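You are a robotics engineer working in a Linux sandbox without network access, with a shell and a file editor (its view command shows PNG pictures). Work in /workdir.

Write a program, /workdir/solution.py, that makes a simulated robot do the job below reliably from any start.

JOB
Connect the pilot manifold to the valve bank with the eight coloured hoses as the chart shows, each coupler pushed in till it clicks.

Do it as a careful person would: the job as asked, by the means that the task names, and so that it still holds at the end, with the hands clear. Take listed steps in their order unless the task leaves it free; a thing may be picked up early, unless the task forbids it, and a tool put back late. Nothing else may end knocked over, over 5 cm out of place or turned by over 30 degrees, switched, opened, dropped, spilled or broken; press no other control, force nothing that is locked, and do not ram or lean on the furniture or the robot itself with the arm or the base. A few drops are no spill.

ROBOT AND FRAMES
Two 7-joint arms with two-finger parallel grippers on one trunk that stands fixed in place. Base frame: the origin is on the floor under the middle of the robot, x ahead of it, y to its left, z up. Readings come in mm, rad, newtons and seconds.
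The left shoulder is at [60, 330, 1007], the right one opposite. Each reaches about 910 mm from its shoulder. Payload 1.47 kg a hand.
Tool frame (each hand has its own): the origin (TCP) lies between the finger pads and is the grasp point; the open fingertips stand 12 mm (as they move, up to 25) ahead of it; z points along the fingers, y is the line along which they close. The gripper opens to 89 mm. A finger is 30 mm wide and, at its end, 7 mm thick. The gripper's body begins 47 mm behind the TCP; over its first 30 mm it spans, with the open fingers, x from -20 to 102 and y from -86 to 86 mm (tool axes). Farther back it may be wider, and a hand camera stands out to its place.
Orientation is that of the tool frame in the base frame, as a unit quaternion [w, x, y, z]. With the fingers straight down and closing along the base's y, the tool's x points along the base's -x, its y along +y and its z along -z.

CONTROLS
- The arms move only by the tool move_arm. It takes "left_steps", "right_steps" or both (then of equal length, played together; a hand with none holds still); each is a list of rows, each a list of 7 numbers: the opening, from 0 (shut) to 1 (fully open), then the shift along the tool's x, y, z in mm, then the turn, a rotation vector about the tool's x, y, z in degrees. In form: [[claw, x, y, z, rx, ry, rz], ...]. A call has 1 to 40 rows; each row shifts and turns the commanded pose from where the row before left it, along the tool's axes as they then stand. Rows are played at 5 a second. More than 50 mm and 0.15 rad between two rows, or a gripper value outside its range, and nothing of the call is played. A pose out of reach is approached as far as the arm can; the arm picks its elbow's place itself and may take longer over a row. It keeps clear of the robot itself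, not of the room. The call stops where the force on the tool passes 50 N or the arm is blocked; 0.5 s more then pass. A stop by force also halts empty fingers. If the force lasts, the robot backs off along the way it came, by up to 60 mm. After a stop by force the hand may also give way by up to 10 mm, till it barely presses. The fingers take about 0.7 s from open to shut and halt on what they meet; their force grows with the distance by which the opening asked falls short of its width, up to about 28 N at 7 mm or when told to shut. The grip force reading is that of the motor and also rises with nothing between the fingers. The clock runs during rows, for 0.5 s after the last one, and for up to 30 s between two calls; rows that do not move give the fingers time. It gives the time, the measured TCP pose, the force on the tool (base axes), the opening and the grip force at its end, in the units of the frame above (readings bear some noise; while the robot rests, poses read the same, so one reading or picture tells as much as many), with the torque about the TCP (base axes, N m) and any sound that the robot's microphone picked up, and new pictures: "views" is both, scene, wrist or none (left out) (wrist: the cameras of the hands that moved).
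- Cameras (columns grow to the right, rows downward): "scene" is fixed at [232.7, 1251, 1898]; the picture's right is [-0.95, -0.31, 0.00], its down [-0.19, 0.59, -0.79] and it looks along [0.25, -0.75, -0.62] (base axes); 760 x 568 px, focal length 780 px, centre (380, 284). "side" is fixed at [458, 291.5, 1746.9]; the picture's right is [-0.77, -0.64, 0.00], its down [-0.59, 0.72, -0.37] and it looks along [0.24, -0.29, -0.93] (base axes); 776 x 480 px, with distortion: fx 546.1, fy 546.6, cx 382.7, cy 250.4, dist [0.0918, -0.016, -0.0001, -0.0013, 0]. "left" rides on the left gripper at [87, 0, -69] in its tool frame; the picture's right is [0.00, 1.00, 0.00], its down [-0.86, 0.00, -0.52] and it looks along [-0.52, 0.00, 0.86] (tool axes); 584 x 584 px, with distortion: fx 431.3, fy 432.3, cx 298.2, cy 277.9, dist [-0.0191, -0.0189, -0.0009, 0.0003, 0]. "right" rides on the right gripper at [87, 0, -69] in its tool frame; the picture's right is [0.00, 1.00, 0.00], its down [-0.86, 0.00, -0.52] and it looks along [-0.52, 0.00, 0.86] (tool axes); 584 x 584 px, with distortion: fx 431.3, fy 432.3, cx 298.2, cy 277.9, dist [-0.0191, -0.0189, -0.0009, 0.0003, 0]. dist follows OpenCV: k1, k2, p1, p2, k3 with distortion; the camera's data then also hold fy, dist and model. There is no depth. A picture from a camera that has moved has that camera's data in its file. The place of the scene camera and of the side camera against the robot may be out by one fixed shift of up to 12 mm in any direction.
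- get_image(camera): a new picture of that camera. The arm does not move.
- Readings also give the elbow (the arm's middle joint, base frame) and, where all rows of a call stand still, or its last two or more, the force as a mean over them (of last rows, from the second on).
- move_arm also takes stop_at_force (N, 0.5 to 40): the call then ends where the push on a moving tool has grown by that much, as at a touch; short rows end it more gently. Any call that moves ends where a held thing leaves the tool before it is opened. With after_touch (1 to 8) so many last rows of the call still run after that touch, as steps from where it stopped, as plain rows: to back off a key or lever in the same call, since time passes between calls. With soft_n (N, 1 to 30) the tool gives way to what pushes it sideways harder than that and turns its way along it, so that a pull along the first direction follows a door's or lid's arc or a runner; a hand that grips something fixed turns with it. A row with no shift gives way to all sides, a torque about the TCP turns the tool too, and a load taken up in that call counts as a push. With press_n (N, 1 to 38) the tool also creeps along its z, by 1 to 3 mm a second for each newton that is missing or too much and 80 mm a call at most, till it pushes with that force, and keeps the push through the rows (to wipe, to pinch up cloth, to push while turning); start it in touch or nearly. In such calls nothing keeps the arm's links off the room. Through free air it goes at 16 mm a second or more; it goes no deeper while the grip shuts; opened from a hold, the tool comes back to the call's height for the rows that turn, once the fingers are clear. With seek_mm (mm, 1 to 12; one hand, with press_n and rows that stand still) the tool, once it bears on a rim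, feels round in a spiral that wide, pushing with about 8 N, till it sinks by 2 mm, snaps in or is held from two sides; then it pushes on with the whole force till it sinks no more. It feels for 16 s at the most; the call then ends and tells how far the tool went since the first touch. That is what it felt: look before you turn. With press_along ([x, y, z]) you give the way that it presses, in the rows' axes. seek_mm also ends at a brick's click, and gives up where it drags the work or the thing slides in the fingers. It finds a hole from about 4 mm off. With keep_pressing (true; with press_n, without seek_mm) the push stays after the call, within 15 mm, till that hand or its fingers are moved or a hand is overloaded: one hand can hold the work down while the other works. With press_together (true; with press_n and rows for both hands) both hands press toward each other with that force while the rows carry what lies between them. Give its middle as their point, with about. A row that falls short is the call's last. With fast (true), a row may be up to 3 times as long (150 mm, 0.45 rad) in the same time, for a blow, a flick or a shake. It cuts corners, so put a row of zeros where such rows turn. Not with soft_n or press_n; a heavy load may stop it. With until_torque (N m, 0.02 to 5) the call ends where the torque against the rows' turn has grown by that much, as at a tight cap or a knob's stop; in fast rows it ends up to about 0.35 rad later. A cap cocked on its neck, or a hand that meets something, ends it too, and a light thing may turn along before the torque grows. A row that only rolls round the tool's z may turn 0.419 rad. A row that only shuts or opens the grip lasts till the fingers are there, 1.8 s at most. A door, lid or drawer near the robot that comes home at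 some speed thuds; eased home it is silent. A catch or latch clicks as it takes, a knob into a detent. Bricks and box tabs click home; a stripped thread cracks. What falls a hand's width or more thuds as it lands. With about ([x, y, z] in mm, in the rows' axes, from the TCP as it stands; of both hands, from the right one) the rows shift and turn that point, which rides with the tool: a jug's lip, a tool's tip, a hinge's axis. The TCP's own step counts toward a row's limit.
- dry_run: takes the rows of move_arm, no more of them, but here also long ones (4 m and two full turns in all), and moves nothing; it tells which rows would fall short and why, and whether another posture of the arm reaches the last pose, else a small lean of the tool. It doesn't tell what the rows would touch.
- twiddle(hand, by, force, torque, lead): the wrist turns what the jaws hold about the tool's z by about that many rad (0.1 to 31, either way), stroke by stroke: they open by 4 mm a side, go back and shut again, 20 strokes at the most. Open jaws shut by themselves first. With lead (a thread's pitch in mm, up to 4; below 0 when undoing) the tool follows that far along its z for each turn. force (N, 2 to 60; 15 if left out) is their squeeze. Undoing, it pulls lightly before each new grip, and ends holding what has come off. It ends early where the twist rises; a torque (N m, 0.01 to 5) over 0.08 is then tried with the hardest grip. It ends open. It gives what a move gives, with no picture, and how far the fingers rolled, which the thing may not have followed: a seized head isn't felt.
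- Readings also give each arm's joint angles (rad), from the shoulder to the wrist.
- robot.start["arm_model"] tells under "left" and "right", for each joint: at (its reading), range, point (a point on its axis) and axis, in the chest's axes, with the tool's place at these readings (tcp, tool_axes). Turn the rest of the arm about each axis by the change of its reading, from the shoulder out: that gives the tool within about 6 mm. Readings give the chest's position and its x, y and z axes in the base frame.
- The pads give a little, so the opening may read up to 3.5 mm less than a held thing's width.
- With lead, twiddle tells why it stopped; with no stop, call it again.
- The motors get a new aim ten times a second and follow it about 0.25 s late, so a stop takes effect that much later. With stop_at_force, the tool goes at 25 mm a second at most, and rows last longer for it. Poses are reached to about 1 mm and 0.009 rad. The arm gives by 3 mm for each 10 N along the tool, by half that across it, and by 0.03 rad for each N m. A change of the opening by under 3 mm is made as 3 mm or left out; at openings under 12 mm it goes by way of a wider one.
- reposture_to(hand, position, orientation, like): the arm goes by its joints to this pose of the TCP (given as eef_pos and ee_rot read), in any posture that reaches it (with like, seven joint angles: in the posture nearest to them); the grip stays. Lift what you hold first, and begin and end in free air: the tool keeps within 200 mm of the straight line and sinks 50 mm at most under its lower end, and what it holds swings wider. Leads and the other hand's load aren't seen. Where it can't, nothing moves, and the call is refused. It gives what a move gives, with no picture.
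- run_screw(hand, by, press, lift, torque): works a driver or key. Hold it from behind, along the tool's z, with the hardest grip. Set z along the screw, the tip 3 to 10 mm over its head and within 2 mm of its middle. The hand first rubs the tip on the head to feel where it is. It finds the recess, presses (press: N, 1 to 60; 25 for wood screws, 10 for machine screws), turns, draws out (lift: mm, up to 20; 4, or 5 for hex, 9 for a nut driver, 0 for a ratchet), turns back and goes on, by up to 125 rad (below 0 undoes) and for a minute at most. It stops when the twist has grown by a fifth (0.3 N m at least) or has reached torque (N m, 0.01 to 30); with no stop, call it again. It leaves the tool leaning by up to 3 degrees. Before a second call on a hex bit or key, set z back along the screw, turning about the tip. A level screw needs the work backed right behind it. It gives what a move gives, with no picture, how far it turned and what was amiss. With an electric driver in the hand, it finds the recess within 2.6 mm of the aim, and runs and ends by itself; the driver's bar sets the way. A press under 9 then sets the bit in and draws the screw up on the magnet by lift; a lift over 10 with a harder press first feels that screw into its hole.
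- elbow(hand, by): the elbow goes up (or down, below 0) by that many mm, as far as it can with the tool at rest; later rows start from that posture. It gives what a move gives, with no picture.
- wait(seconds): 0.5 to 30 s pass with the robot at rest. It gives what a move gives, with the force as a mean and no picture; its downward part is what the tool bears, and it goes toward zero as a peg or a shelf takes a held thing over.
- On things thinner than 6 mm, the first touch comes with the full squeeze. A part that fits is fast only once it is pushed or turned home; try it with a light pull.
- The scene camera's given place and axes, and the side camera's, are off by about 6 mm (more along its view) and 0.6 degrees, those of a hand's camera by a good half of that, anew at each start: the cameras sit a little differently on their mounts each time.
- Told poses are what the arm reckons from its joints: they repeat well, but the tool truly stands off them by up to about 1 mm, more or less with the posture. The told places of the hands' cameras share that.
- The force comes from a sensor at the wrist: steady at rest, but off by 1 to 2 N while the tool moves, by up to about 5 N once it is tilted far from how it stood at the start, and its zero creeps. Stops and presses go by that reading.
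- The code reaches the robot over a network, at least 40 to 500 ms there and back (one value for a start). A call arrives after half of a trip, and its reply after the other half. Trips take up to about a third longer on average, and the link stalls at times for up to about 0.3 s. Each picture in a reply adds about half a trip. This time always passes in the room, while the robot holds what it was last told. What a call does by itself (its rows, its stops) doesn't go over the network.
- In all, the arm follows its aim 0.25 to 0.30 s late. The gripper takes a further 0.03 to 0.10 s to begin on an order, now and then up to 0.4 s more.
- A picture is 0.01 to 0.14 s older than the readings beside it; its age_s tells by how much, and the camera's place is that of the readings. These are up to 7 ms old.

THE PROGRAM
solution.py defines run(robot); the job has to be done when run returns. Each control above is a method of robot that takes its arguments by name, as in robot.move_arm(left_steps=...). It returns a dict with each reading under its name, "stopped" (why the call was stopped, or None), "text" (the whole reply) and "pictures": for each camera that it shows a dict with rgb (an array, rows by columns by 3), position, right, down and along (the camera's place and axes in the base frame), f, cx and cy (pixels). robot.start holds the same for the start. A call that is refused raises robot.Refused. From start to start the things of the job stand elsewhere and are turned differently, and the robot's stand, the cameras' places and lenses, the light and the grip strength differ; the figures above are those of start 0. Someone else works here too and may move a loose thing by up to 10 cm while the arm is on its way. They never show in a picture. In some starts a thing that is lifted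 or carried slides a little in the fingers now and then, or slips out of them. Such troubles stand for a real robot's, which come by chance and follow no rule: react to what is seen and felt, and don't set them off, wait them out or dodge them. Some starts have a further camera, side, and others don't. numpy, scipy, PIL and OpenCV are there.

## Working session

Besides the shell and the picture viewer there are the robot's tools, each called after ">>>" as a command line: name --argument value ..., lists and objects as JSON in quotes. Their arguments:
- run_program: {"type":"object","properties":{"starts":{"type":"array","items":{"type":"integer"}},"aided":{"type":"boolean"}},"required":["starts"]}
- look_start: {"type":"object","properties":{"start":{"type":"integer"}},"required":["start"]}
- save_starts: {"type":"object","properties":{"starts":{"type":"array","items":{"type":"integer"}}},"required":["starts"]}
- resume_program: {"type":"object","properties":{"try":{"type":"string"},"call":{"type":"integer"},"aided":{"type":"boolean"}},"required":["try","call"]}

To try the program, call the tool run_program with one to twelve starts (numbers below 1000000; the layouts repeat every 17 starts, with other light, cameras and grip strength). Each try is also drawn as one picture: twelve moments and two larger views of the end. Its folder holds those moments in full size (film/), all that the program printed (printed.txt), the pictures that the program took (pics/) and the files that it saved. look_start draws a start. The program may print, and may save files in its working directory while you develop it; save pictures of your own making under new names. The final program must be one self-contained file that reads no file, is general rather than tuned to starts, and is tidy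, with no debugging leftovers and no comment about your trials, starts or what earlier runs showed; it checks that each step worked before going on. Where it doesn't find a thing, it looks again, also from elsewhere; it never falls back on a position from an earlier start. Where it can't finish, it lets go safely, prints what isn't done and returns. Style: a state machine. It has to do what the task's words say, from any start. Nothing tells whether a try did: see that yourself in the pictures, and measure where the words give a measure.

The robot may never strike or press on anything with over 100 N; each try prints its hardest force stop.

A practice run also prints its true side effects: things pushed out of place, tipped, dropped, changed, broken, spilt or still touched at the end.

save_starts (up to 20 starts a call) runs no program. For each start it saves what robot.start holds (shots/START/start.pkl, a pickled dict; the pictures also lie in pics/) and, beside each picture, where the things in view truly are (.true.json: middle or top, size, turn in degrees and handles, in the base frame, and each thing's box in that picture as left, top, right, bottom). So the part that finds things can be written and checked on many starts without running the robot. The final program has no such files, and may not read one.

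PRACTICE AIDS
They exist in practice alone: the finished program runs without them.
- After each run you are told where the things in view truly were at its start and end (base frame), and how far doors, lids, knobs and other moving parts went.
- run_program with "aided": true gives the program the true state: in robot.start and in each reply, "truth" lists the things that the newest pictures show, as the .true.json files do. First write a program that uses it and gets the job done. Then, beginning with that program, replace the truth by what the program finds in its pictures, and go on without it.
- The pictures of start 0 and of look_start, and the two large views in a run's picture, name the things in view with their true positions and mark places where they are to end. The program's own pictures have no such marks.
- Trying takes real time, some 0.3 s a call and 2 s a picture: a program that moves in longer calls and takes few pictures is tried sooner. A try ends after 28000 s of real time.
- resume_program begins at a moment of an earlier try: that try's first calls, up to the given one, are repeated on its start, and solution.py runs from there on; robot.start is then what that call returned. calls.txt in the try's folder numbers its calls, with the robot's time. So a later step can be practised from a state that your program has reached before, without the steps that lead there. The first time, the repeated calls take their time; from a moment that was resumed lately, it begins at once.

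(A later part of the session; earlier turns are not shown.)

```bash
cd /workdir && cat dev/s/40_job.py | head -c 29000
```

```text
# ----------------------------------------------------------------------------------- the job

LOOKOUTS = ((620, 300, 390), (560, 200, 380), (700, 380, 340))    # x, y to the side, height
CATCH_YAW = 50
HANG_DROP = (22, -57, -472)    # from the holding TCP to the middle of the hanging coupler

# How often a step may be tried for one hose.
LIMITS = {'find': 9, 'lift': 9, 'clear': 3, 'steady': 2, 'enter': 1, 'trouble': 20}

# The state to go on with when a state meets with trouble.
AFTER_TROUBLE = {
    'survey': 'survey', 'find': 'find', 'back_off': 'find',
    'approach': 'back_off', 'take': 'back_off', 'drag': 'back_off', 'put_down': 'back_off',
    'lift': 'start_over', 'hang': 'start_over', 'catch': 'start_over', 'steady': 'start_over',
    'start_over': 'start_over',
    'bring': 'bring', 'hand_back': 'bring', 'turn_level': 'turn_level', 'turn_up': 'turn_level',
    'gauge': 'retreat', 'line_up': 'retreat', 'enter': 'retreat', 'shift_grips': 'retreat',
    'latch': 'retreat', 'retreat': 'retreat',
    'withdraw': 'withdraw', 'let_go': 'report', 'inspect': 'report',
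}


def pitch_in_hand(held):
    """By how much a coupler, given in the tool frame, is tipped from where it should sit."""
    return np.degrees(np.arctan2(-held.axis[2], held.axis[0])) - LEAN


class Job:
    """The state machine: each state does one step, checks it and returns the next state."""

    def __init__(self, robot):
        self.arms = Arms(robot)
        self.block = self.planner = self.grasp = self.holder = None
        self.mounts = {hand: np.zeros(6) for hand in HANDS}
        self.grey = {hand: 1 for hand in HANDS}
        self.waiting, self.plugged, self.tries = list(CHART), [], Counter()
        self.colour = None     # the hose in hand: the first waiting one, or one that is in its way
        self.held, self.mouths = {}, {}
        self.at_port, self.latched, self.askew = set(), set(), set()

    def run(self):
        state = self.survey
        while state:
            note('STATE', state.__name__, self.colour)  # DEV
            try:
                state = state()
            except Trouble as trouble:
                note('TROUBLE', trouble)  # DEV
                print(f'{self.colour}, {state.__name__}: {trouble}')
                following = AFTER_TROUBLE[state.__name__]
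                if following != 'report' and not self.may_try('trouble'):
                    following = 'let_go'
                state = getattr(self, following)

    def may_try(self, step):
        self.tries[step] += 1
        return self.tries[step] <= LIMITS[step]

    def check_grips(self, *hands):
        for hand in hands:
            if not self.arms.holds_sleeve(hand):
                raise Trouble(f'the coupler has slipped in the {hand} hand')

    # Pictures

    def look_from(self, ways):
        """Moves hands along their ways and returns their cameras' pictures."""
        pictures = self.arms.move(ways, still=1, views='wrist')['pictures']
        return {hand: Picture(pictures[hand], self.mounts[hand], self.grey[hand]) for hand in ways}

    def look_down(self, x, y, height):
        poses = {hand: Pose(self.spot(hand, x, y, height), facing(0, 31)) for hand in HANDS}
        for hand in HANDS:
            self.arms.opening[hand] = 1.0
            self.arms.take_posture(hand, poses[hand], FROM_ABOVE)
        return self.look_from({hand: [poses[hand]] for hand in HANDS})

    def planner_from(self, pictures):
        table_map = TableMap(list(pictures.values()), self.block, self.plugged)
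        return Planner(self.arms.model, self.block, table_map, bool(self.plugged))

    # Places

    def spot(self, hand, x, y, height):
        """A point at a height over the table, with y counted toward the hand's own side."""
        return vec(x, SIDE[hand] * y, height + (self.block.table if self.block else BENCH_HEIGHT))

    def beside_block(self, hand, pose):
        """A pose on the way to a grasp and back that is clear of the plugged hoses."""
        x, y, _ = pose.at
        return Pose(self.spot(hand, min(x, 660), max(SIDE[hand] * y, 380), 190), pose.axes)

    def hanging_pose(self, x=585, y=330, height=590):
        side = SIDE[self.holder]
        return Pose(self.spot(self.holder, x, y, height), holding(-side * Y - 0.4 * Z, X - 0.6 * Z))

    def hanging_coupler(self):
        """Where the free coupler should hang."""
        return Coupler(self.hanging_pose().at + HANG_DROP * vec(1, SIDE[self.holder], 1), Z)

    def waiting_pose(self, hand):
        return Pose(self.spot(hand, 540, 150, 180), facing(-SIDE[hand] * 35, 90 - LEAN))

    def catch_pose(self, coupler, back=0, aside=0):
        """The pose that grips a hanging coupler, or one back from it and aside from the block."""
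        ahead, outward = (heading(SIDE[self.holder] * yaw) for yaw in (CATCH_YAW, CATCH_YAW + 90))
        return shifted(grip_pose(coupler, ahead, 17.5), aside * outward - back * ahead)

    def high_pose(self):
        """The holder's pose halfway between letting the hose hang and holding it level."""
        side = SIDE[self.holder]
        return Pose(self.spot(self.holder, 570, 140, 430), holding(0.3 * Z - side * Y, X - 0.6 * Z))

    def gauge_pose(self, hand):
        return Pose(self.spot(hand, 540, 65, 160), facing(-SIDE[hand] * CATCH_YAW, 90 - LEAN))

    def port(self, hand):
        return self.block.place(PORTS[CHART[self.colour][HANDS.index(hand)]])

    def from_side(self, hand):
        """Whether a hand has to come to its port from the end of the block."""
        taken = [port for colour in self.plugged for port in CHART[colour]]
        return CHART[self.colour][HANDS.index(hand)] == 'DRIVE B' and 'DRIVE A' in taken

    def port_heading(self, hand):
        yaw = 78 if self.from_side(hand) else -20 if hand == 'left' else 15
        return heading(self.block.yaw + yaw)

    def over_port(self, hand, port, height, back=0):
        """The pose that has the held coupler upright, with its tip that high over a port."""
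        ahead, held = self.port_heading(hand), self.held[hand]
        axes = holding(Z, ahead) @ turn(Y, -max(pitch_in_hand(held), -3))
        return Pose(port + height * Z - back * ahead - axes @ (held.middle - TIP * held.axis), axes)

    def way_in(self, hand):
        """From the front of the block to over a port, between the hoses that are plugged."""
        near = self.over_port(hand, self.port(hand), 32, 90)
        front = Pose(vec(min(near.at[0], 580), *near.at[1:]), near.axes)
        return [front, near, self.over_port(hand, self.port(hand), 32)]

    def shoulder_pose(self, hand):
        """The pose that has the fingers round the ferrule, just over the sleeve's shoulder."""
        axes = holding(Z, self.port_heading(hand))
        return Pose(self.port(hand) + 36 * Z - axes @ (-15, 0, 13), axes)

    # States: taking a hose off the table

    def survey(self):
        """Finds the block and calibrates the hand cameras on its ports."""
        for lookout in ((650, 120, 330), (580, 120, 380), (720, 130, 300)):
            pictures = self.look_down(*lookout)
            self.block = find_block(pictures['left']) or find_block(pictures['right'])
            if self.block:
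                break
        else:
            return self.report
        for hand, picture in pictures.items():
            image, seen = Picture(picture.data).from_above(
                np.arange(560, 900, 4), np.arange(-400, 400, 4), self.block.table)
            self.grey[hand] = np.median(image[seen], axis=0)
        views = [(hand, picture.data) for hand, picture in pictures.items()]
        for x, y, z, yaw, raised in ((-20, 115, 130, 0, 25), (-22, 190, 90, -60, 10),
                                     (-90, 130, 110, -20, 75), (-42, 110, 60, -15, 75)):
            ways = {hand: [Pose(self.block.place((x, SIDE[hand] * y, z)),
                                facing(self.block.yaw + SIDE[hand] * yaw, raised))]
                    for hand in HANDS}
            for hand in HANDS if raised > 60 else ():
                self.arms.take_posture(hand, ways[hand][0], LEVEL)
            views += [(hand, picture.data) for hand, picture in self.look_from(ways).items()]
        self.block, self.mounts = calibrate(views, self.block)
        note('calibrated', self.block.middle, self.block.yaw, self.mounts, self.grey)  # DEV
        self.arms.move({hand: [Pose(self.spot(hand, 560, 280, 210), facing(0, 75))]
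                        for hand in HANDS})
        return self.next_hose

    def next_hose(self):
        if not self.waiting:
            return self.inspect
        self.colour = self.waiting[0]
        self.tries.clear()
        return self.find

    def give_up(self):
        """Leaves the hose that can't be taken where it lies."""
        self.tries['find'] = 0
        if self.colour != self.waiting[0]:
            self.colour = self.waiting[0]
            return self.find
        self.waiting.pop(0)
        return self.next_hose

    def tolerance(self):
        """How crowded a square grasp may be; the more tries have failed, the more."""
        return 25 + 40 * max(0, self.tries['find'] - 2)

    def find(self):
        """Looks down on the table, from another place if need be, for a way to take the hose."""
        if not self.may_try('find') or self.tries['lift'] >= LIMITS['lift']:
            return self.give_up
        for lookout in LOOKOUTS:
            self.planner = self.planner_from(self.look_down(*lookout))
            self.grasp = self.planner.plan(self.colour, self.tolerance())
            if self.grasp:
                self.holder = self.grasp.hand
                return self.approach
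        self.tries['find'] += 2
        return self.find

    def approach(self):
        """Hovers over the grasp and looks again from there, in case the hose has moved."""
        hand, way = self.holder, [self.beside_block(self.holder, self.grasp.pose)]
        for _ in range(3):
            previous = self.grasp
            self.arms.opening[hand] = previous.gap / FULL_GAP
            pictures = self.look_from({hand: way + [shifted(previous.pose, 50 * Z)]})
            self.grasp = self.planner_from(pictures).plan(self.colour, self.tolerance() + 25,
                                                          previous)
            if not (self.grasp and self.grasp.hand == hand
                    and alike(self.grasp.pose, previous.pose, 300, 90)):
                break
            if alike(self.grasp.pose, previous.pose, 20, 25):
                return self.take
            way = [self.beside_block(hand, grasp.pose) for grasp in (previous, self.grasp)]
        return self.back_off

    def back_off(self):
        """Opens the hand that is down at the table and takes it away."""
        hand = self.holder
        self.arms.grip(hand, 40)
        pose = self.arms.pose(hand)
        if pose.at[2] < self.block.table + 150:
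            self.arms.go(hand, shifted(pose, 45 * Z), self.beside_block(hand, pose))
        return self.find

    def take(self):
        """Feels for the table with the fingertips and shuts them."""
        hand, pose, gap, square = self.grasp
        self.arms.opening[hand] = gap / FULL_GAP
        self.arms.go(hand, shifted(pose, 30 * Z), shifted(pose, 6 * Z), speed=100)
        self.arms.go(hand, shifted(pose, -8 * Z), stop_at_force=4)
        if gap > 40:    # the fingers reach farther as they shut
            self.arms.go(hand, shifted(self.arms.pose(hand), -pose.axes[2, 2] * (gap - 40) / 6 * Z))
        self.arms.grip(hand, 0)
        note('took', self.arms.pose(hand).at - pose.at, self.arms.gap(hand))  # DEV
        if square and self.arms.holds_sleeve(hand):
            return self.lift
        return self.drag if self.arms.holds_something(hand) else self.back_off

    def drag(self):
        """Pulls the end of the hose to a free place and lets go of it there."""
        pose = self.arms.pose(self.holder)
        parking = Pose(vec(*self.planner.parking(self.grasp)[:2], pose.at[2] + 3), pose.axes)
        self.arms.go(self.holder, shifted(pose, 30 * Z), shifted(parking, 30 * Z), parking,
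                     speed=130)
        return self.back_off

    def lift(self):
        """Draws the hose out from among the others till only its far end is on the table."""
        hand, side, pose = self.holder, SIDE[self.holder], self.arms.pose(self.holder)
        self.tries['lift'] += 1
        self.tries['find'] = self.tries['steady'] = 0
        self.askew.clear()
        clear, out = pose.at + 25 * Z, self.spot(hand, 660, 510, 120)
        half_turned = (np.degrees(np.arctan2(pose.axes[1, 0], pose.axes[0, 0])) - 90 * side) / 2
        self.arms.go(hand, Pose(clear, pose.axes),
                     Pose((clear + out) / 2, holding(heading(half_turned), -Z)),
                     Pose(out, holding(-side * Y, -Z)),
                     Pose(self.spot(hand, 640, 490, 340), holding(-side * Y, 0.6 * X - Z)),
                     self.hanging_pose(620, 470, 476), speed=150)
        self.check_grips(hand)
        if self.colour == self.waiting[0]:
            return self.hang
        self.colour = self.waiting[0]
        return self.put_down

    def start_over(self):
        """Takes the free hand away, so that the holder can lay the hose down."""
        catcher = OTHER[self.holder]
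        self.arms.grip(catcher, FULL_GAP)
        pose = self.arms.pose(catcher)
        if pose.at[2] < self.block.table + 170:
            self.arms.go(catcher, shifted(pose, -70 * pose.axes[:, 2]), self.waiting_pose(catcher))
        return self.put_down if self.arms.holds_something(self.holder) else self.back_off

    def put_down(self):
        """Lays the hose out in a bow past the end of the block, its far end first."""
        hand, side = self.holder, SIDE[self.holder]
        end = self.planner.freest_first([self.spot(hand, x, y, 34)
                                         for x, y in ((580, 500), (590, 420), (640, 560))])[0]
        self.arms.go(hand, self.hanging_pose(620, 470, 540), self.hanging_pose(790, 420, 520),
                     self.hanging_pose(790, 420, 470),
                     Pose(self.spot(hand, 770, 520, 300), holding(-side * Y, 0.6 * X - Z)),
                     Pose(self.spot(hand, 680, 540, 140), holding(X - side * Y, -Z)),
                     Pose(end, holding(X, -Z)), speed=130)
        return self.back_off

    # States: getting a coupler into each hand

    def hang(self):
        """Lifts the far end off the table so slowly that it hangs still, before the other hand."""
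        hand, catcher = self.holder, OTHER[self.holder]
        self.arms.opening[catcher] = 1.0
        self.arms.take_posture(catcher, self.waiting_pose(catcher), LEVEL)
        self.arms.go(catcher, self.waiting_pose(catcher),
                     self.catch_pose(self.hanging_coupler(), 90))
        self.arms.go(hand, self.hanging_pose(620, 470, 488), speed=20)
        self.arms.go(hand, self.hanging_pose(620, 470, 511), speed=3)
        self.arms.glide(hand, self.hanging_pose(), 4.4)
        self.check_grips(hand)
        return self.catch

    def catch(self):
        """Finds the hanging coupler in two views and grips it with the free hand."""
        hand, expected = OTHER[self.holder], self.hanging_coupler()
        pictures = [self.look_from({hand: [pose]})[hand] for pose in (
            shifted(self.catch_pose(expected, 70, 22), -15 * Z),
            shifted(self.catch_pose(expected, 30, -22), 5 * Z))]
        coupler, quality = fit_coupler(
            [Evidence(picture, self.colour) for picture in pictures],
            lambda v: Coupler(expected.middle + v[:3], unit(vec(v[3], v[4], 57.3))),
            [(x, y, 0, 0, 0) for x in range(-54, 55, 6) for y in range(-54, 55, 6)], (3,) * 5)
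        note('hanging', coupler, quality)  # DEV
        if quality < 0.3:
            return self.steady if self.may_try('steady') else self.start_over
        if np.linalg.norm((coupler.middle - expected.middle)[:2]) > 15:
            for colour in self.waiting[1:]:
                note('neck', colour, round_neck(pictures, coupler, colour))  # DEV
                if round_neck(pictures, coupler, colour) > 15 and self.may_try('clear'):
                    self.colour = colour
                    raise Trouble('this hose is wound round the one in hand')
        self.arms.go(hand, self.catch_pose(coupler, 25), self.catch_pose(coupler), speed=80)
        self.arms.grip(hand, 0)
        if self.arms.holds_sleeve(hand):
            return self.bring
        self.arms.grip(hand, FULL_GAP)
        return self.steady if self.may_try('steady') else self.start_over

    def steady(self):
        """Stops the free coupler's swinging by leaning a finger on it."""
        hand, coupler = OTHER[self.holder], self.hanging_coupler()
        self.arms.go(hand, self.catch_pose(coupler, 30), self.catch_pose(coupler, -28), speed=80)
        self.arms.go(hand, self.catch_pose(coupler, -28, 62), speed=30, still=12)
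        self.arms.go(hand, self.catch_pose(coupler, -28, 16), speed=6)
        self.arms.go(hand, self.catch_pose(coupler, -28), self.catch_pose(coupler, 50), speed=80)
        self.check_grips(self.holder)
        return self.catch

    def bring(self):
        """Brings both couplers in front of the block, the holder's one high over the other."""
        catcher = OTHER[self.holder]
        self.arms.move({self.holder: [self.high_pose()], catcher: [self.gauge_pose(catcher)]},
                       speed=150)
        return self.turn_level

    def turn_level(self):
        """Brings the holder's coupler down and upright too, so that the hose arches over both."""
        self.arms.take_posture(self.holder, self.waiting_pose(self.holder), LEVEL)
        return self.gauge

    def measure_grip(self, hand, pictures):
        """How a coupler sits in a hand, in the tool frame, and whether it can be plugged so."""
        pose, evidences = self.arms.pose(hand), []
        for camera, picture in pictures.items():
            evidences.append(Evidence(picture, self.colour, shaded=camera == hand))
            for side in (1, -1):
                if side * (picture.position - pose.at) @ pose.axes[:, 1] > -20:
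                    evidences[-1].hide(pad_corners(pose, self.arms.gap(hand), side))
        coupler, quality = fit_coupler(
            evidences,
            lambda v: Coupler(pose.at + pose.axes @ (v[0], 0, v[1]),
                              pose.axes @ turn(Y, LEAN + v[2]) @ X),
            [(x, z, 0) for x in range(-18, 7, 4) for z in range(5, 30, 3)], (2, 2, 4))
        held = Coupler((coupler.middle - pose.at) @ pose.axes, coupler.axis @ pose.axes)
        note('held', hand, held.middle, pitch_in_hand(held), quality, 'world', coupler.middle)  # DEV
        return held, (quality > 0 and -8 < pitch_in_hand(held) < 12
                      and -18 < held.middle[0] < -1 and 6 < held.middle[2] < 30)

    def gauge(self):
        """Measures how each coupler sits in its hand, with the cameras of both hands."""
        pictures = self.look_from({hand: [self.gauge_pose(hand)] for hand in HANDS})
        for hand in HANDS:
            fit = self.arms.holds_sleeve(hand)
            if fit:
                self.held[hand], fit = self.measure_grip(hand, pictures)
            if not fit:
                self.askew.add(hand)
        if not self.askew:
            return self.line_up
        self.holder = max(HANDS, key=lambda hand: (
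            self.arms.holds_something(hand), hand not in self.askew, self.arms.gap(hand)))
        return self.turn_up if self.arms.holds_something(self.holder) else self.find

    def turn_up(self):
        """Raises the hand with the better grip, to let the hose hang from it once more."""
        self.arms.go(self.holder, self.waiting_pose(self.holder))
        self.arms.take_posture(self.holder, self.high_pose(), FROM_ABOVE)
        return self.hand_back

    def hand_back(self):
        """Lets go of the other coupler where it would hang, to grip it afresh."""
        catcher = OTHER[self.holder]
        self.arms.move({self.holder: [self.hanging_pose()],
                        catcher: [self.catch_pose(self.hanging_coupler())]}, speed=150)
        self.arms.grip(catcher, FULL_GAP)
        self.tries['steady'] = self.tries['enter'] = 0
        self.askew.discard(catcher)
        return self.steady if not self.askew and self.may_try('lift') else self.start_over

    # States: plugging the couplers in

    def line_up(self):
        """Takes both couplers over their ports and corrects the aim by what the cameras see."""
        for hand in filter(self.from_side, HANDS):
            self.arms.take_posture(hand, self.way_in(hand)[0], SIDEWAYS)
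        pictures = self.look_from({hand: self.way_in(hand) for hand in HANDS})
        for hand in HANDS:
            port = self.port(hand)
            self.mouths[hand] = next((mouth for mouth in port_mouths(pictures[hand], port, (20, 20))
                                      if np.linalg.norm(mouth - port) < 5), port)
            note('port', hand, self.mouths[hand] - port)  # DEV
        self.arms.move({hand: [self.over_port(hand, self.mouths[hand], 4)] for hand in HANDS},
                       speed=60,
                       views='wrist',  # DEV
                       )
        self.check_grips(*HANDS)
        return self.enter

    def listen(self, hand):
        """Notes whether the coupler that a hand has just pushed has clicked."""
        if 'snap' in self.arms.sounds():
            self.latched.add(hand)

    def enter(self):
        """Sets both couplers into their ports; one that bears on the rim feels for the hole."""
        self.arms.sounds()
        for hand in HANDS:
            home = self.over_port(hand, self.mouths[hand], 1.5 - NIPPLE)
            self.arms.go(hand, home, stop_at_force=5)
            note('entered', hand, self.arms.pose(hand).at - home.at)  # DEV
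            if self.arms.pose(hand).at[2] > home.at[2] + 5:
                self.arms.play({hand: []}, still=2, press_n=10, seek_mm=5,
                               press_along=(-Z @ home.axes).tolist())
                note('sought', hand, self.arms.pose(hand).at - home.at)  # DEV
            self.listen(hand)
            self.at_port.add(hand)
            if not (abs(self.arms.pose(hand).at[2] - home.at[2]) < 5 or hand in self.latched):
                if not self.may_try('enter'):
                    self.askew.add(hand)
                raise Trouble(f'the coupler in the {hand} hand does not go into its port')
            self.check_grips(*HANDS)
        return self.shift_grips

    def take_ferrule(self, hand):
        self.arms.grip(hand, 26)
        self.arms.go(hand, self.shoulder_pose(hand), speed=100)
        self.arms.grip(hand, 0)
        if not 3 < self.arms.gap(hand) < 11:
            raise Trouble(f'the coupler does not stand in its port before the {hand} hand')

    def shift_grips(self):
        """Moves each grip up to the ferrule, where the fingers can bear on the sleeve."""
        for hand in HANDS:
            if hand not in self.latched:
                self.take_ferrule(hand)
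        return self.latch

    def latch(self):
        """Pushes each coupler down till it clicks."""
        for hand in HANDS:
            for again in (False, True):
                if hand in self.latched:
                    break
                if again:
                    self.take_ferrule(hand)
                self.arms.go(hand, shifted(self.shoulder_pose(hand), -50 * Z), stop_at_force=40)
                self.listen(hand)
            if hand not in self.latched:
                raise Trouble(f'the coupler in the {hand} hand has not clicked')
        self.plugged.append(self.waiting.pop(0))
        self.at_port, self.latched = set(), set()
        return self.withdraw

    def withdraw(self):
        """Opens both hands and draws them back the way they came."""
        self.arms.opening = {hand: 26 / FULL_GAP for hand in HANDS}
        self.arms.play({hand: [] for hand in HANDS}, still=2)
        self.arms.move({hand: [shifted(self.shoulder_pose(hand), 2 * Z)] for hand in HANDS})
        ways = {}
        for hand in HANDS:
            pose = self.arms.pose(hand)
            ways[hand] = [shifted(pose, -100 * pose.axes[:, 2]),
                          Pose(self.spot(hand, 560, 340, 210), pose.axes)]
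        self.arms.move(ways, speed=150,
                       views='scene',  # DEV
                       )
        return self.next_hose

    def pull_out(self, hand):
        """Takes the coupler at a hand's port by its sleeve and draws it out, if it is there."""
        self.at_port.remove(hand)
        if not self.arms.holds_sleeve(hand):
            self.arms.grip(hand, 30)
            standing = Coupler(self.port(hand) + (TIP - NIPPLE + 1) * Z, Z)
            self.arms.go(hand, self.shoulder_pose(hand), speed=100)
            self.arms.go(hand, grip_pose(standing, self.port_heading(hand), 16), stop_at_force=8)
            self.arms.grip(hand, 0)
        self.arms.go(hand, shifted(self.arms.pose(hand), 45 * Z), stop_at_force=40)

    def retreat(self):
        """Takes both couplers back from the ports, to gauge the grips again."""
        for hand in sorted(self.at_port):
            self.pull_out(hand)
        self.latched.clear()
        for hand in HANDS:
            at = self.arms.pose(hand).at
            if at[0] > 585:
                way = self.way_in(hand)
                nearest = np.argmin([np.linalg.norm(pose.at - at) for pose in way])
                self.arms.go(hand, *way[nearest::-1], speed=100)
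        for hand in HANDS:
            self.arms.take_posture(hand, self.waiting_pose(hand), LEVEL)
        return self.gauge

    # States: the end

    def let_go(self):
        """Lowers whatever the hands still hold, opens them and lifts them clear."""
        for hand in HANDS:
            with suppress(Trouble):
                pose = self.arms.pose(hand)
                if self.arms.holds_something(hand) and pose.at[2] > self.block.table + 130:
                    self.arms.go(hand, Pose(vec(*pose.at[:2], self.block.table + 130), pose.axes),
                                 stop_at_force=5)
            with suppress(Trouble):
                self.arms.grip(hand, 34)
                pose = self.arms.pose(hand)
                self.arms.go(hand, shifted(pose, -100 * pose.axes[:, 2]), stop_at_force=15)
        return self.inspect if self.block else self.report

    def inspect(self):
        """Takes the hands away from the block and looks for ports that are still open."""
        for picture in self.look_down(*LOOKOUTS[0]).values():
            for mouth in port_mouths(picture, self.block.middle, (60, 220)):
                self.plugged = [colour for colour in self.plugged if all(
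                    np.linalg.norm(self.block.place(PORTS[port]) - mouth) > 5
                    for port in CHART[colour])]
        return self.report

    def report(self):
        for colour, (first, second) in CHART.items():
            if colour not in self.plugged:
                print(f'Not done: the {colour} hose from port {first} to {second}.')
        if len(self.plugged) == len(CHART):
            print('All eight hoses are connected.')
        return None


def run(robot):
    robot = spy(robot)  # DEV
    Job(robot).run()
```

```bash
cd /workdir && cat dev/s/20_vision.py dev/s/30_plan.py
```

```text
# ------------------------------------------------------------------------------------ vision

class Picture:
    """A hand camera's picture, corrected for its mount, in units of the table's colour."""

    def __init__(self, data, mount=(0,) * 6, grey=1):
        axes = np.array([data['right'], data['down'], data['along']], float)
        self.position = np.asarray(data['position'], float) + mount[:3] @ axes
        self.axes = Rotation.from_rotvec(np.radians(mount[3:])).as_matrix() @ axes
        self.data, self.grey = data, grey

    def pixels(self):
        return (np.asarray(self.data['rgb']) / self.grey).astype(np.float32)

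    def project(self, points):
        local = (points - self.position) @ self.axes.T
        depth = np.maximum(local[..., 2], 1)
        x, y = local[..., 0] / depth, local[..., 1] / depth
        square = np.minimum(x * x + y * y, 1.5)
        k1, k2, p1, p2, k3 = self.data.get('dist', (0,) * 5)
        gain = 1 + square * (k1 + square * (k2 + square * k3))
        u = x * gain + 2 * p1 * x * y + p2 * (square + 2 * x * x)
        v = y * gain + 2 * p2 * x * y + p1 * (square + 2 * y * y)
        return np.stack([u * self.data['f'] + self.data['cx'],
                         v * self.data.get('fy', self.data['f']) + self.data['cy']], axis=-1)

    def from_above(self, xs, ys, z):
        """The picture laid on a level grid (rows along x), and which cells it covers."""
        x, y = np.meshgrid(xs, ys, indexing='ij')
        uv = self.project(np.stack([x, y, np.full(x.shape, z)], axis=-1)).astype(np.float32)
        image = self.pixels()
        seen = np.all((uv > 1) & (uv < vec(*image.shape[1::-1]) - 2), axis=-1)
        return cv2.remap(image, uv, None, cv2.INTER_LINEAR, borderMode=cv2.BORDER_REPLICATE), seen


def ramp(values, low, high):
    return np.clip((values - low) / (high - low), 0, 1)


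def paint(image, colour):
    """How much each pixel looks like a hose's colour, from 0 to 1."""
    hue, saturation, value = cv2.split(cv2.cvtColor(image, cv2.COLOR_RGB2HSV))
    if colour == 'white':
        return ramp(value, 1.4, 2.0) * ramp(saturation, 0.4, 0.3)
    off = np.abs((hue - HUES[colour] + 180) % 360 - 180)
    width = 18 if colour == 'yellow' else 11
    return (off < width) * ramp(saturation, 0.25, 0.5) * ramp(saturation * value, 0.1, 0.25)


def port_mouths(picture, middle, reach):
    """Centres of the dark round mouths within a reach (x, y) of a point, on that point's level."""
    fine = 2
    xs, ys = (middle[i] + np.arange(-reach[i], reach[i], 1 / fine) for i in (0, 1))
    image, seen = picture.from_above(xs, ys, middle[2])
    light = cv2.GaussianBlur((image * picture.grey).mean(axis=2) + 40, (0, 0), 0.8)
    angles = np.arange(24) * np.pi / 12
    rays = np.column_stack([np.cos(angles), np.sin(angles)]) * fine

    def ring(radius):
        steps = np.rint(-radius * rays).astype(int)
        return np.array([np.roll(light, step, axis=(0, 1)) for step in steps], np.float32)

    contrast = np.sort(np.log(ring(5.7) / ring(3.2)), axis=0)[:12].mean(axis=0)
    peaks = (contrast == ndimage.maximum_filter(contrast, 10 * fine)) & (contrast > 0.04)
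    radii = np.arange(2.6, 6.3, 0.1)
    basis = np.column_stack([rays / fine, np.ones(len(rays))])
    mouths = []
    for centre in np.argwhere(peaks & ndimage.minimum_filter(seen, 14 * fine)).astype(float):
        for _ in range(2):
            spokes = centre[:, None, None] + rays.T[:, :, None] * radii
            rise = np.gradient(ndimage.map_coordinates(light, spokes, order=1), axis=1)
            weight = np.maximum(rise, 0) ** 3 + 1e-9
            rim = weight @ radii / weight.sum(axis=1)
            circle = np.linalg.lstsq(basis, rim, rcond=None)[0]
            centre += circle[:2] * fine
        if abs(circle[2] - 4.4) < 0.7 and np.std(rim - basis @ circle) < 0.35:
            mouths.append((xs[0] + centre[0] / fine, ys[0] + centre[1] / fine, middle[2]))
    return np.array(mouths).reshape(-1, 3)


def find_block(picture):
    """The block where its pattern of ports fits the mouths in a picture best, or None."""
    mouths = port_mouths(picture, vec(700, 0, BENCH_HEIGHT + PORT_HEIGHT), (150, 320))
    best, best_score = None, 7
    for yaw in np.arange(-20, 20.1, 1.0):
        pattern = Block(0, 0, 0, yaw).ports()
        for middle in (mouths[:, None] - pattern).reshape(-1, 3):
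            off = np.linalg.norm(mouths[:, None] - middle - pattern, axis=2).min(axis=0)
            score = ramp(off, 12, 0).sum()
            if score > best_score:
                best, best_score = Block(*middle, yaw), score
    return best


def calibrate(views, block):
    """Fits the block's place and both cameras' mounts to the ports seen in (hand, data) views."""
    sightings = []
    for hand, data in views:
        picture = Picture(data)
        mouths = port_mouths(picture, block.middle, (80, 220))
        off = np.linalg.norm(mouths[:, None] - block.ports(), axis=2)
        pairs = [(i, j) for i, j in np.argwhere(off < 16) if off[i, j] == off[:, j].min()]
        if len(pairs) > 2:
            found, ports = np.transpose(pairs)
            sightings.append((HANDS.index(hand), data, ports, picture.project(mouths[found])))

    def misfit(values):
        mounts, places = values[:12].reshape(2, 6), Block(*values[12:]).ports()
        errors = [(mounts * (0.1, 0.1, 0.05, 0.8, 0.8, 0.8)).ravel()]
        for hand, data, ports, pixels in sightings:
            picture = Picture(data, mounts[hand])
            scale = np.linalg.norm(places[ports] - picture.position, axis=1) / data['f']
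            errors.append(((picture.project(places[ports]) - pixels) * scale[:, None]).ravel())
        return np.concatenate(errors)

    fit = least_squares(misfit, np.r_[np.zeros(12), block.middle, block.yaw],
                        loss='soft_l1', f_scale=0.5)
    return Block(*fit.x[12:]), dict(zip(HANDS, fit.x[:12].reshape(2, 6)))


class Evidence:
    """What a picture says for and against a coupler of one colour being at a given place."""

    BORDER = 300

    def __init__(self, picture, colour, shaded=False):
        self.picture = picture
        image = cv2.GaussianBlur(picture.pixels(), (0, 0), 0.7)
        coloured = paint(image, colour)
        metal = ramp(image.min(axis=2), 1.2, 1.7)
        sleeve = 2 * coloured - 1
        if colour != 'white':
            metal = metal * (1 - coloured) - coloured
        elif shaded:    # a white sleeve in the shade is as dark as the table
            sleeve = np.zeros_like(sleeve)
        layers = np.dstack([metal - 0.15, sleeve, 2 * coloured - 1, -coloured]).astype(np.float32)
        self.layers = np.pad(layers, [(self.BORDER,) * 2] * 2 + [(0, 0)])

    def project(self, points):
        limit = vec(*self.layers.shape[1::-1]) - 30
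        return np.clip(self.picture.project(points) + self.BORDER, 30, limit)

    def hide(self, corners):
        """Leaves out the part of the picture that a box covers."""
        outline = cv2.convexHull(np.rint(self.project(corners)).astype(np.int32))
        cv2.fillConvexPoly(self.layers, outline, (0, 0, 0, 0))

    def weigh(self, coupler):
        """Draws the coupler: the pixels that agree less those that don't, and how many it has."""
        offset = self.picture.position - coupler.middle
        across = unit(np.cross(coupler.axis, offset))
        angles = np.arange(16) * np.pi / 8
        circle = (np.outer(np.cos(angles), across)
                  + np.outer(np.sin(angles), np.cross(coupler.axis, across)))
        parts = sorted(COUPLER, key=lambda part: -abs(sum(part[:2]) / 2 - offset @ coupler.axis))
        rims = np.array([[coupler.axis * end + circle * part[2] for end in part[:2]]
                         for part in parts]).reshape(len(parts), -1, 3)
        outlines = self.project(coupler.middle + rims)
        fringe, fine = 4, 3
        low = outlines.min(axis=(0, 1)).astype(int) - fringe - 1
        high = outlines.max(axis=(0, 1)).astype(int) + fringe + 3
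        window = self.layers[low[1]:high[1], low[0]:high[0]]
        drawing = np.zeros((*(high - low)[::-1] * fine, 4), np.uint8)
        for part, outline in zip(parts, outlines):
            corners = cv2.convexHull(np.int32((outline - low + 0.5) * fine))
            cv2.fillConvexPoly(drawing, corners, (255 * np.eye(4)[part[3]]).tolist())
        drawing = cv2.resize(drawing, window.shape[1::-1], interpolation=cv2.INTER_AREA)
        covered = drawing.sum(axis=2).clip(0, 255).astype(np.uint8)
        widened = cv2.dilate(covered, np.ones((2 * fringe + 1,) * 2, np.uint8))
        drawing[..., FRINGE] = widened - covered
        return vec((drawing * window).sum(), covered.sum() + 1) / 255


def fit_coupler(evidences, shape, starts, steps):
    """The coupler shape(values) that suits the pictures best, and how well, up to 1."""
    def cost(values):
        return -sum(evidence.weigh(shape(values))[0] for evidence in evidences)

    values = np.array(min(starts, key=cost), float)
    for size in (1, 0.4):
        simplex = np.vstack([values, values + np.diag(steps) * size])
        values = minimize(cost, values, method='Nelder-Mead',
                          options=dict(initial_simplex=simplex, xatol=0.1, fatol=2)).x
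    coupler = shape(values)
    return coupler, min(np.divide(*evidence.weigh(coupler)) for evidence in evidences)


def round_neck(pictures, coupler, colour):
    """How much of a colour all pictures show close round the neck of a hanging coupler."""
    across = unit(np.cross(coupler.axis, X))
    grid = np.mgrid[-16:17:2, -16:17:2, 16:60:2].reshape(3, -1).T
    offsets = grid @ np.array([across, np.cross(coupler.axis, across), coupler.axis])
    share = np.ones(len(offsets))
    for picture in pictures:
        beside = np.abs(offsets @ unit(np.cross(coupler.axis, picture.position - coupler.middle)))
        pixels = picture.project(coupler.middle + offsets).T[::-1]
        share *= (beside > 5) * ndimage.map_coordinates(paint(picture.pixels(), colour), pixels,
                                                        order=0)
    return share.sum()


class TableMap:
    """The table top as some pictures show it, in cells of a square millimetre."""

    xs, ys = np.arange(440.0, 1040), np.arange(-660.0, 660)

    def __init__(self, pictures, block, plugged):
        self.pictures, self.table = pictures, block.table
        shape = len(self.xs), len(self.ys)
        self.image, self.source = np.ones((*shape, 3), np.float32), np.full(shape, -1)
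        nearest, hidden = np.full(shape, np.inf), np.zeros(shape, bool)
        for index, picture in enumerate(pictures):
            image, seen = picture.from_above(self.xs, self.ys, block.table + LYING)
            away = np.hypot(self.xs[:, None] - picture.position[0], self.ys - picture.position[1])
            better = seen & (away < nearest)
            nearest[better], self.source[better], self.image[better] = (
                away[better], index, image[better])
            hidden[better] = self.shadow(picture.position, block.outline())[better]
        self.image[hidden] = self.image[self.xs < block.middle[0] - TABLE_REACH[0]] = 1
        self.image[:, np.abs(self.ys - block.middle[1]) > TABLE_REACH[1]] = 1
        smooth = cv2.GaussianBlur(self.image, (0, 0), 1)
        things = (smooth.max(axis=2) > 1.6) | (np.ptp(smooth, axis=2) > 0.4)
        for colour in plugged:
            things &= ~ndimage.maximum_filter(paint(smooth, colour) > 0.3, 5)
        self.chart = self.find_chart(smooth.min(axis=2) > 1.5, block)
        self.things = things | hidden | self.chart

    def cells(self, points):
        index = np.rint(points[..., :2] - (self.xs[0], self.ys[0])).astype(int)
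        return (np.clip(index[..., 0], 0, len(self.xs) - 1),
                np.clip(index[..., 1], 0, len(self.ys) - 1))

    def hull(self, cells):
        mask = np.zeros(self.source.shape, np.uint8)
        if len(cells):
            cv2.fillConvexPoly(mask, cv2.convexHull(np.int32(cells[:, ::-1])), 1)
        return mask > 0

    def shadow(self, eye, corners):
        """The cells that a convex body hides from an eye."""
        ground = eye + (corners - eye) * ((self.table - eye[2]) / (corners[:, 2:] - eye[2]))
        return self.hull(ground[:, :2] - (self.xs[0], self.ys[0]))

    def find_chart(self, pale, block):
        """The cells of the chart: the large pale thing behind the block."""
        pale = pale & (self.xs[:, None] > block.middle[0] + 100)
        patches, _ = ndimage.label(ndimage.maximum_filter(ndimage.minimum_filter(pale, 9), 9))
        large = np.bincount(patches.ravel())[patches] > 1300
        return ndimage.maximum_filter(self.hull(np.argwhere((patches > 0) & large)), 5)

    def likely_headings(self, painted, spot):
        """The headings that a hose may leave a sleeve in: not those that have it at the back."""
        yaws = np.arange(0, 360, 5)
        rays = spot + np.multiply.outer(np.arange(33, 50), [heading(yaw)[:2] for yaw in yaws])
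        hose = ndimage.maximum_filter(painted[self.cells(rays)].mean(axis=0), 9, mode='wrap')
        return yaws[(hose > np.roll(hose, len(yaws) // 2) - 0.3) & (yaws % 15 == 0)]

    def couplers(self, colour):
        """The couplers of a colour that lie on the table, the clearest first."""
        painted = paint(self.image, colour) * ~self.chart
        filled = cv2.blur(painted, (13, 13))
        labels, count = ndimage.label(filled > 0.8)
        evidences = [Evidence(picture, colour) for picture in self.pictures]
        found = []
        for cell in ndimage.center_of_mass(filled, labels, range(1, count + 1)):
            spot = np.add(cell, (self.xs[0], self.ys[0]))
            starts = [(*(spot - back * heading(yaw)[:2]), yaw)
                      for yaw in self.likely_headings(painted, spot) for back in (0, 4)]
            coupler, quality = fit_coupler(
                [evidences[self.source[self.cells(spot)]]],
                lambda v: Coupler(vec(v[0], v[1], self.table + LYING), heading(v[2])),
                starts, (2, 2, 8))
            note('coupler', colour, coupler, quality)  # DEV
            if quality > 0.45:
                found.append((quality, coupler))
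        return [coupler for _, coupler in sorted(found, key=lambda item: -item[0])[:2]]

    def stretches(self, colour):
        """Short stretches of a hose, each as its middle and direction, about 30 mm apart."""
        cells = np.argwhere((paint(self.image, colour) > 0.7) & ~self.chart)
        points = cells + (self.xs[0], self.ys[0])
        found = []
        for index in np.unique(cells // 30, axis=0, return_index=True)[1]:
            near = points[np.linalg.norm(points - points[index], axis=1) < 14]
            if len(near) > 60:
                spread, directions = np.linalg.eigh(np.cov(near.T))
                if spread[0] < 7 and spread[1] > 40:
                    found.append(Coupler(vec(*near.mean(axis=0), self.table + LYING),
                                         vec(*directions[:, 1], 0)))
        return found


# ---------------------------------------------------------------------------------- planning

# Balls (x, y, z, radius in the tool frame) that fill the hand above its fingers, and its camera.
HAND_BALLS = np.array([(0, 35, -40, 25), (0, -35, -40, 25), (0, 0, -75, 50), (-5, 0, -115, 52),
                       (0, 0, -170, 48), (55, 0, -85, 18), (87, 0, -75, 22)], float)


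def grip_pose(coupler, ahead, depth):
    """Where the tool holds a coupler by its sleeve, with its axis that far past the TCP."""
    axes = holding(coupler.axis, ahead)
    return Pose(coupler.middle + coupler.axis * 6.5 - axes[:, 2] * depth, axes)


def pad_corners(pose, gap, side):
    corners = box_corners((-16, side * gap / 2, -20), (16, side * (gap / 2 + 8), FINGERTIP + 1.5))
    return pose.at + corners @ pose.axes.T


class Planner:
    """Chooses how to take hold of a hose that lies on the table."""

    def __init__(self, models, block, table_map, with_hoses):
        self.models, self.block, self.map, self.with_hoses = models, block, table_map, with_hoses
        self.chart_distance = ndimage.distance_transform_edt(~table_map.chart)
        self.free_distance = ndimage.distance_transform_edt(~table_map.things)

    def crowding(self, target, grasp):
        """The area of other things that the fingers would land on or sweep up."""
        half = grasp.gap / 2 + 9
        finger = np.mgrid[-16:17, 0:1, FINGERTIP - 20:FINGERTIP + 1].reshape(3, -1).T
        low = grasp.pose.at + finger @ grasp.pose.axes.T
        low = low[low[:, 2] < self.block.table + 9]
        swept = low[:, None] + np.arange(-half, half, 0.7)[:, None] * grasp.pose.axes[:, 1]
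        swept = swept.reshape(-1, 3)
        offset = swept - target.middle
        own = ((np.abs(offset @ np.cross(Z, target.axis)) < 12)
               & (np.abs(offset @ target.axis - 6) < 38))
        cells = np.unique(np.ravel_multi_index(self.map.cells(swept[~own]), self.map.things.shape))
        return self.map.things.ravel()[cells].sum()

    def possible(self, hand, pose):
        """Whether the arm reaches a pose and keeps off the block, its hoses and the chart."""
        balls = pose.at + HAND_BALLS[:, :3] @ pose.axes.T
        clearance = np.minimum(self.block.distance(balls, self.with_hoses),
                               self.chart_distance[self.map.cells(balls)] - 5)
        tips = np.vstack([pad_corners(pose, 50, side) for side in (1, -1)])
        if any(clearance < HAND_BALLS[:, 3]) or self.chart_distance[self.map.cells(tips)].min() < 4:
            return False
        angles = self.models[hand].solve(pose, FROM_ABOVE)
        if angles is None or self.models[hand].solve(shifted(pose, 50 * Z), angles) is None:
            return False
        elbow, wrist = self.models[hand].forward(angles)[1][[3, 5]]
        arm = np.vstack([np.linspace(elbow, wrist, 5), np.linspace(wrist, balls[4], 3)])
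        return self.block.distance(arm, self.with_hoses).min() > 50

    def square_grasps(self, coupler):
        hand = 'left' if coupler.middle[1] > 0 else 'right'
        for gap in (36, 27):
            grasp = Grasp(hand, grip_pose(coupler, -Z, 19.5), gap, True)
            yield self.crowding(coupler, grasp) + (36 - gap) / 2, grasp

    def slanted_grasps(self, target):
        """Grasps that reach farther: the fingers slant and may stand askew to the hose."""
        hand = 'left' if target.middle[1] > 0 else 'right'
        for yaw in range(-100, 101, 10):
            skew = np.degrees(np.arccos(min(1, abs(heading(yaw) @ target.axis))))
            for raised in (12, 25, 35, 45, 55) if skew < 62 else ():
                axes = facing(yaw, raised)
                corner = (target.middle - LYING * Z
                          - heading(yaw) * np.interp(raised, (12, 45), (12, 0)))
                pose = Pose(corner - axes @ (-15, 0, FINGERTIP), axes)
                grasp = Grasp(hand, pose, np.interp(skew, (0, 60), (30, 66)), False)
                yield self.crowding(target, grasp) / 3 + skew + raised / 3, grasp

    def choose(self, options, limit, previous):
        def cost(option):
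            if previous is None:
                return option[0] - abs(option[1].pose.at[1]) / 20
            return (option[0] + np.linalg.norm(option[1].pose.at - previous.pose.at) / 2
                    + angle_between(option[1].pose, previous.pose))

        for badness, grasp in sorted(options, key=cost):
            if badness < limit and self.possible(grasp.hand, grasp.pose):
                note('grasp', grasp.hand, grasp.pose.at, grasp.pose.axes[:, 2], grasp.gap, grasp.square, badness)  # DEV
                return grasp
        return None

    def plan(self, colour, tolerance, previous=None):
        """A square grasp of a coupler if there is room for one, else a grasp to drag by."""
        couplers = self.map.couplers(colour)
        grasp = self.choose([option for coupler in couplers
                             for option in self.square_grasps(coupler)], tolerance, previous)
        grasp = grasp or self.choose([option for coupler in couplers for option
                                      in self.slanted_grasps(coupler)], 200, previous)
        return grasp or self.choose([option for stretch in self.map.stretches(colour) for option
                                     in self.slanted_grasps(stretch)], 200, previous)

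    def freest_first(self, spots):
        return sorted(spots, key=lambda at: -min(self.free_distance[self.map.cells(at)], 70))

    def parking(self, grasp):
        """A free place past the end of the block, to drag a hose's end to."""
        spots = [vec(x, SIDE[grasp.hand] * y, grasp.pose.at[2])
                 for y in (470, 510, 430) for x in (700, 660, 620)]
        return next((spot for spot in self.freest_first(spots)
                     if self.possible(grasp.hand, Pose(spot, grasp.pose.axes))), spots[2])
```

```bash
cd /workdir && cat dev/tail.py dev/inject.py dev/lib.py dev/show.py dev/seg.sh dev/build.sh dev/flow.py dev/poses.py; ls runs | tail -8; ls runs/017_start15 | head -20
```

```text
import time as _t, pickle as _p, json as _j
np.set_printoptions(precision=1, suppress=True, linewidth=200)
_T0 = _t.time(); _S = dict(n=0, colour=None)
def note(*a):
    if a[0] == 'STATE': _S['colour'] = a[2]
    if a[0] == 'calibrated': _p.dump((np.r_[a[1], a[2]], a[3], a[4]), open('cal.pkl', 'wb'))
    with open('log.txt', 'a') as f: print('  ', *[round(float(x), 2) if isinstance(x, (float, np.floating)) else (f'{x.middle} {np.round(x.axis * 57.3, 1)}' if isinstance(x, Coupler) else x) for x in a], file=f)
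class spy:
    def __init__(s, robot): s.robot = robot; s.start = robot.start; s.Refused = robot.Refused
    def __getattr__(s, name):
        def call(**kw):
            r = getattr(s.robot, name)(**kw); _S['n'] += 1
            hands = [h for h in HANDS if h + '_steps' in kw or kw.get('hand') == h]
            stop = r.get('stopped'); stop = 'TOUCH' if stop and 'as much as was asked' in stop else stop
            line = f"#{_S['n']} {name[:4]} t={r.get('time', '')}" + (f' STOP {stop}' if stop else '') + (f" HEARD {r['heard']}" if r.get('heard') else '')
            for h in hands: line += f" | {h[0]} {np.array(r[h + '_eef_pos'])} F{np.array(r[h + '_force'])} g{r[h + '_finger_gap']}"
            T = r.get('truth') or []; T = T if isinstance(T, list) else T.get('things', [])
            if r.get('pictures'):
                line += ' PIC ' + ' '.join(f"{t['centre']}y{t.get('yaw')}t{t.get('tilt')}" for t in T if t['name'] == f"{_S['colour']} coupler")
            with open('log.txt', 'a') as f: print(line, file=f)
            with open('replies.jsonl', 'a') as f: print(_j.dumps(dict(n=_S['n'], name=name, colour=_S['colour'], **{k: v for k, v in r.items() if k not in ('pictures', 'text')}), default=str), file=f)
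            return r
        return call
def watch(job):
    for i in range(3): job.arms.call('get_image', camera=OTHER[job.holder])


class Faulty(Job):
    done = set()
    def once(s, colour, tag):
        if s.colour == colour and (colour, tag) not in s.done:
            s.done.add((colour, tag)); note('INJECT', colour, tag); return True
    def drop(s, hand):
        s.arms.grip(hand, 30); s.arms.call('wait', seconds=1); s.arms.grip(hand, 0)
    def catch(s):
        if s.once('red', 'shake'):
            p = s.hanging_pose(); s.arms.go(s.holder, shifted(p, vec(14, 8, 0)), speed=60, still=2); s.arms.go(s.holder, p, speed=60); watch(s)
        if s.once('orange', 'drop'):
            s.drop(s.holder); raise Trouble('injected')
        return Job.catch(s)
    def gauge(s):
        if s.once('red', 'askew'): s.askew.add(s.holder)
        if s.once('green', 'askew'): s.askew.update(HANDS)
        return Job.gauge(s)
    def turn_level(s):
        if s.once('blue', 'drop'): s.drop(s.holder)
        return Job.turn_level(s)
    def enter(s):
        if s.once('white', 'drop'): s.drop('right'); raise Trouble('injected')
        return Job.enter(s)
    def shift_grips(s):
        if s.once('yellow', 'retreat'): raise Trouble('injected')
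        return Job.shift_grips(s)
    def latch(s):
        if s.once('teal', 'retreat'): raise Trouble('injected')
        if s.once('purple', 'retreat'):
            s.arms.go('left', shifted(s.shoulder_pose('left'), -50 * Z), stop_at_force=40); s.drop('right'); raise Trouble('injected')
        return Job.latch(s)

def run(robot):
    Faulty(spy(robot)).run()
import sys,glob,json,pickle,time; sys.path.insert(0,'/workdir/dev')
NOTES=[]
def note(*a): NOTES.append(a)
for f in sorted(glob.glob('/workdir/dev/s/*.py')): exec(compile(open(f).read(),f,'exec'))
np.set_printoptions(precision=2,suppress=True,linewidth=200)
from mont import mont
def survey(n): return f'/workdir/runs/{"011" if n<9 else "012"}_start{n}'
def pics(n,h): return [f[:-4] for f in sorted(glob.glob(survey(n)+f'/pics/*_{h}.png'))]
def data(f):
    d=json.load(open(f+'.json')); d['rgb']=cv2.imread(f+'.png')[...,::-1].copy(); return d

import re,os
def picmap(run):
    """call number in log.txt -> picture prefix"""
    ns=[int(l[1:].split()[0]) for l in open(run+'/log.txt') if l.startswith('#') and ' PIC' in l]
    ps=sorted({int(os.path.basename(f).split('_')[0]) for f in glob.glob(run+'/pics/*.png')}-{0})
    assert len(ns)==len(ps),(len(ns),len(ps))
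    return {n:f'{run}/pics/{p:03d}' for n,p in zip(ns,ps)}
def replies(run): return {r['n']:r for r in map(json.loads,open(run+'/replies.jsonl'))}
def states(run):
    """call number -> (state, colour)"""
    out={}; s=None
    for l in open(run+'/log.txt'):
        if l.startswith('   STATE'): s=tuple(l.split()[1:3])
        elif l.startswith('#'): out[int(l[1:].split()[0])]=s
    return out
def posof(r,h):
    w,x,y,z=r[h+'_ee_rot']; return Pose(vec(*r[h+'_eef_pos']),Rotation.from_quat([x,y,z,w]).as_matrix())
def truth(r,c): return [t for t in (r.get('truth') or []) if t['name']==c+' coupler']
import sys; sys.path.insert(0,'/workdir/dev')
from lib import *
# show.py cols size run:n[:cam] ...
fs=[]
for a in sys.argv[3:]:
    run,n,*cam=a.split(':'); run='/workdir/runs/'+run.replace('s','_start'); pm=picmap(run)
    for f in sorted(glob.glob(pm[int(n)]+'_'+(cam[0] if cam else '*')+'.png')):
        im=cv2.imread(f); s=int(sys.argv[2]); im=cv2.resize(im,(s,s),interpolation=cv2.INTER_AREA); cv2.putText(im,a+' '+f.split('_')[-1][:-4],(5,18),0,0.55,(0,255,255),2); fs.append(im)
mont(fs,'/tmp/m.png',int(sys.argv[1]))
#!/bin/bash
# log lines between two call numbers
awk -v a=$2 -v b=$3 '/^#/{n=substr($1,2)+0} n>=a && n<=b' $1/log.txt | sed -E 's/  +/ /g; s/\.0([],])/\1/g; s/; the commanded pose.*one//; s/STOP stopped in/STOP/' | cut -c1-${4:-200}
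#!/bin/bash
# dev build: parts + logging tail (+ optional experiment file)
cd /workdir; cat dev/s/*.py dev/tail.py "$@" > solution.py; python3 -m py_compile solution.py
import sys,re
# flow.py RUN : one line per hose with its states, call numbers and notable values
for run in sys.argv[1:]:
    run='/workdir/runs/'+run.replace('s','_start'); n=0; out=[]; print('==',run[-11:])
    quiet={'approach','take','bring','turn_level','line_up','shift_grips','latch','withdraw','hang','enter','gauge','catch','back_off'}
    for l in open(run+'/log.txt'):
        w=l.split()
        if l.startswith('#'):
            n=int(w[0][1:])
            if 'thud' in l: out.append('THUD')
            if 'pop' in l: out.append('POP')
        elif w[0]=='STATE':
            if w[1]=='next_hose':
                print(' '.join(out)); out=[]
            elif w[1]=='find': out.append(f'[{w[2]}#{n+1}]')
            elif w[1] not in quiet: out.append(f'{w[1]}#{n+1}' if w[1] not in('lift','drag') else w[1])
        elif w[0]=='hanging': out.append('q'+w[-1])
        elif w[0]=='held':
            v=re.findall(r'-?\d+\.?\d*',l); out.append(f'{w[1][0]}({float(v[0]):.0f},{float(v[2]):.0f},p{float(v[3]):.0f})')
        elif w[0]=='sought':
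            v=re.findall(r'-?\d+\.?\d*',l); out.append(f'seek{w[1][0]}({float(v[0]):.0f},{float(v[1]):.0f},{float(v[2]):.0f})')
        elif w[0]=='TROUBLE': out.append(f'!#{n}:'+' '.join(w[1:])[-38:].replace('the commanded pose is now the measured one','').replace(' ','_') if 'commanded' not in l else f'!#{n}:'+l.split(': ')[1].split(';')[0].replace(' ','_'))
        elif w[0]=='INJECT': out.append('INJ:'+w[2])
        elif w[0]=='OFF': out.append(f'OFF#{n}{w[1][0]}({float(w[2]):.0f},{float(w[3]):.0f})')
    print(' '.join(out))
import sys; sys.path.insert(0,'/workdir/dev')
from lib import *
st=pickle.load(open('/workdir/shots/0/start.pkl','rb'))
M={h:ArmModel(st,h) for h in HANDS}
run=sys.argv[1]; a,b=map(int,sys.argv[2:4])
for l in open(run+'/replies.jsonl'):
    r=json.loads(l)
    if 'time' not in r or not a<=r['n']<=b: continue
    for h in sys.argv[4:] or HANDS:
        p=np.array(r[h+'_eef_pos']); w,x,y,z=r[h+'_ee_rot']; R=Rotation.from_quat([x,y,z,w]).as_matrix()
        q=np.array(r[h+'_joint angles']); t,pts,ax=M[h].forward(q)
        print(r['n'],h[0],p,'lean %.1f yaw %.1f roll %.1f'%(-np.degrees(np.arcsin(R[2,2])),np.degrees(np.arctan2(R[1,2],R[0,2])),np.degrees(np.arcsin(R[2,1]))),'F',r[h+'_force'],'T',r[h+'_wrist_torque'],'g',r[h+'_finger_gap'],'wrist',pts[5].round(),'elb',np.round(r[h+'_elbow']),(r['stopped'] or '')[:30],r.get('heard') or '')
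016_start12
016_start3
016_start5
016_start8
017_start0
017_start15
017_start5
017_start8
cal.pkl
calls.txt
film
film.png
log.txt
pics
printed.txt
replies.jsonl
solution.py
```

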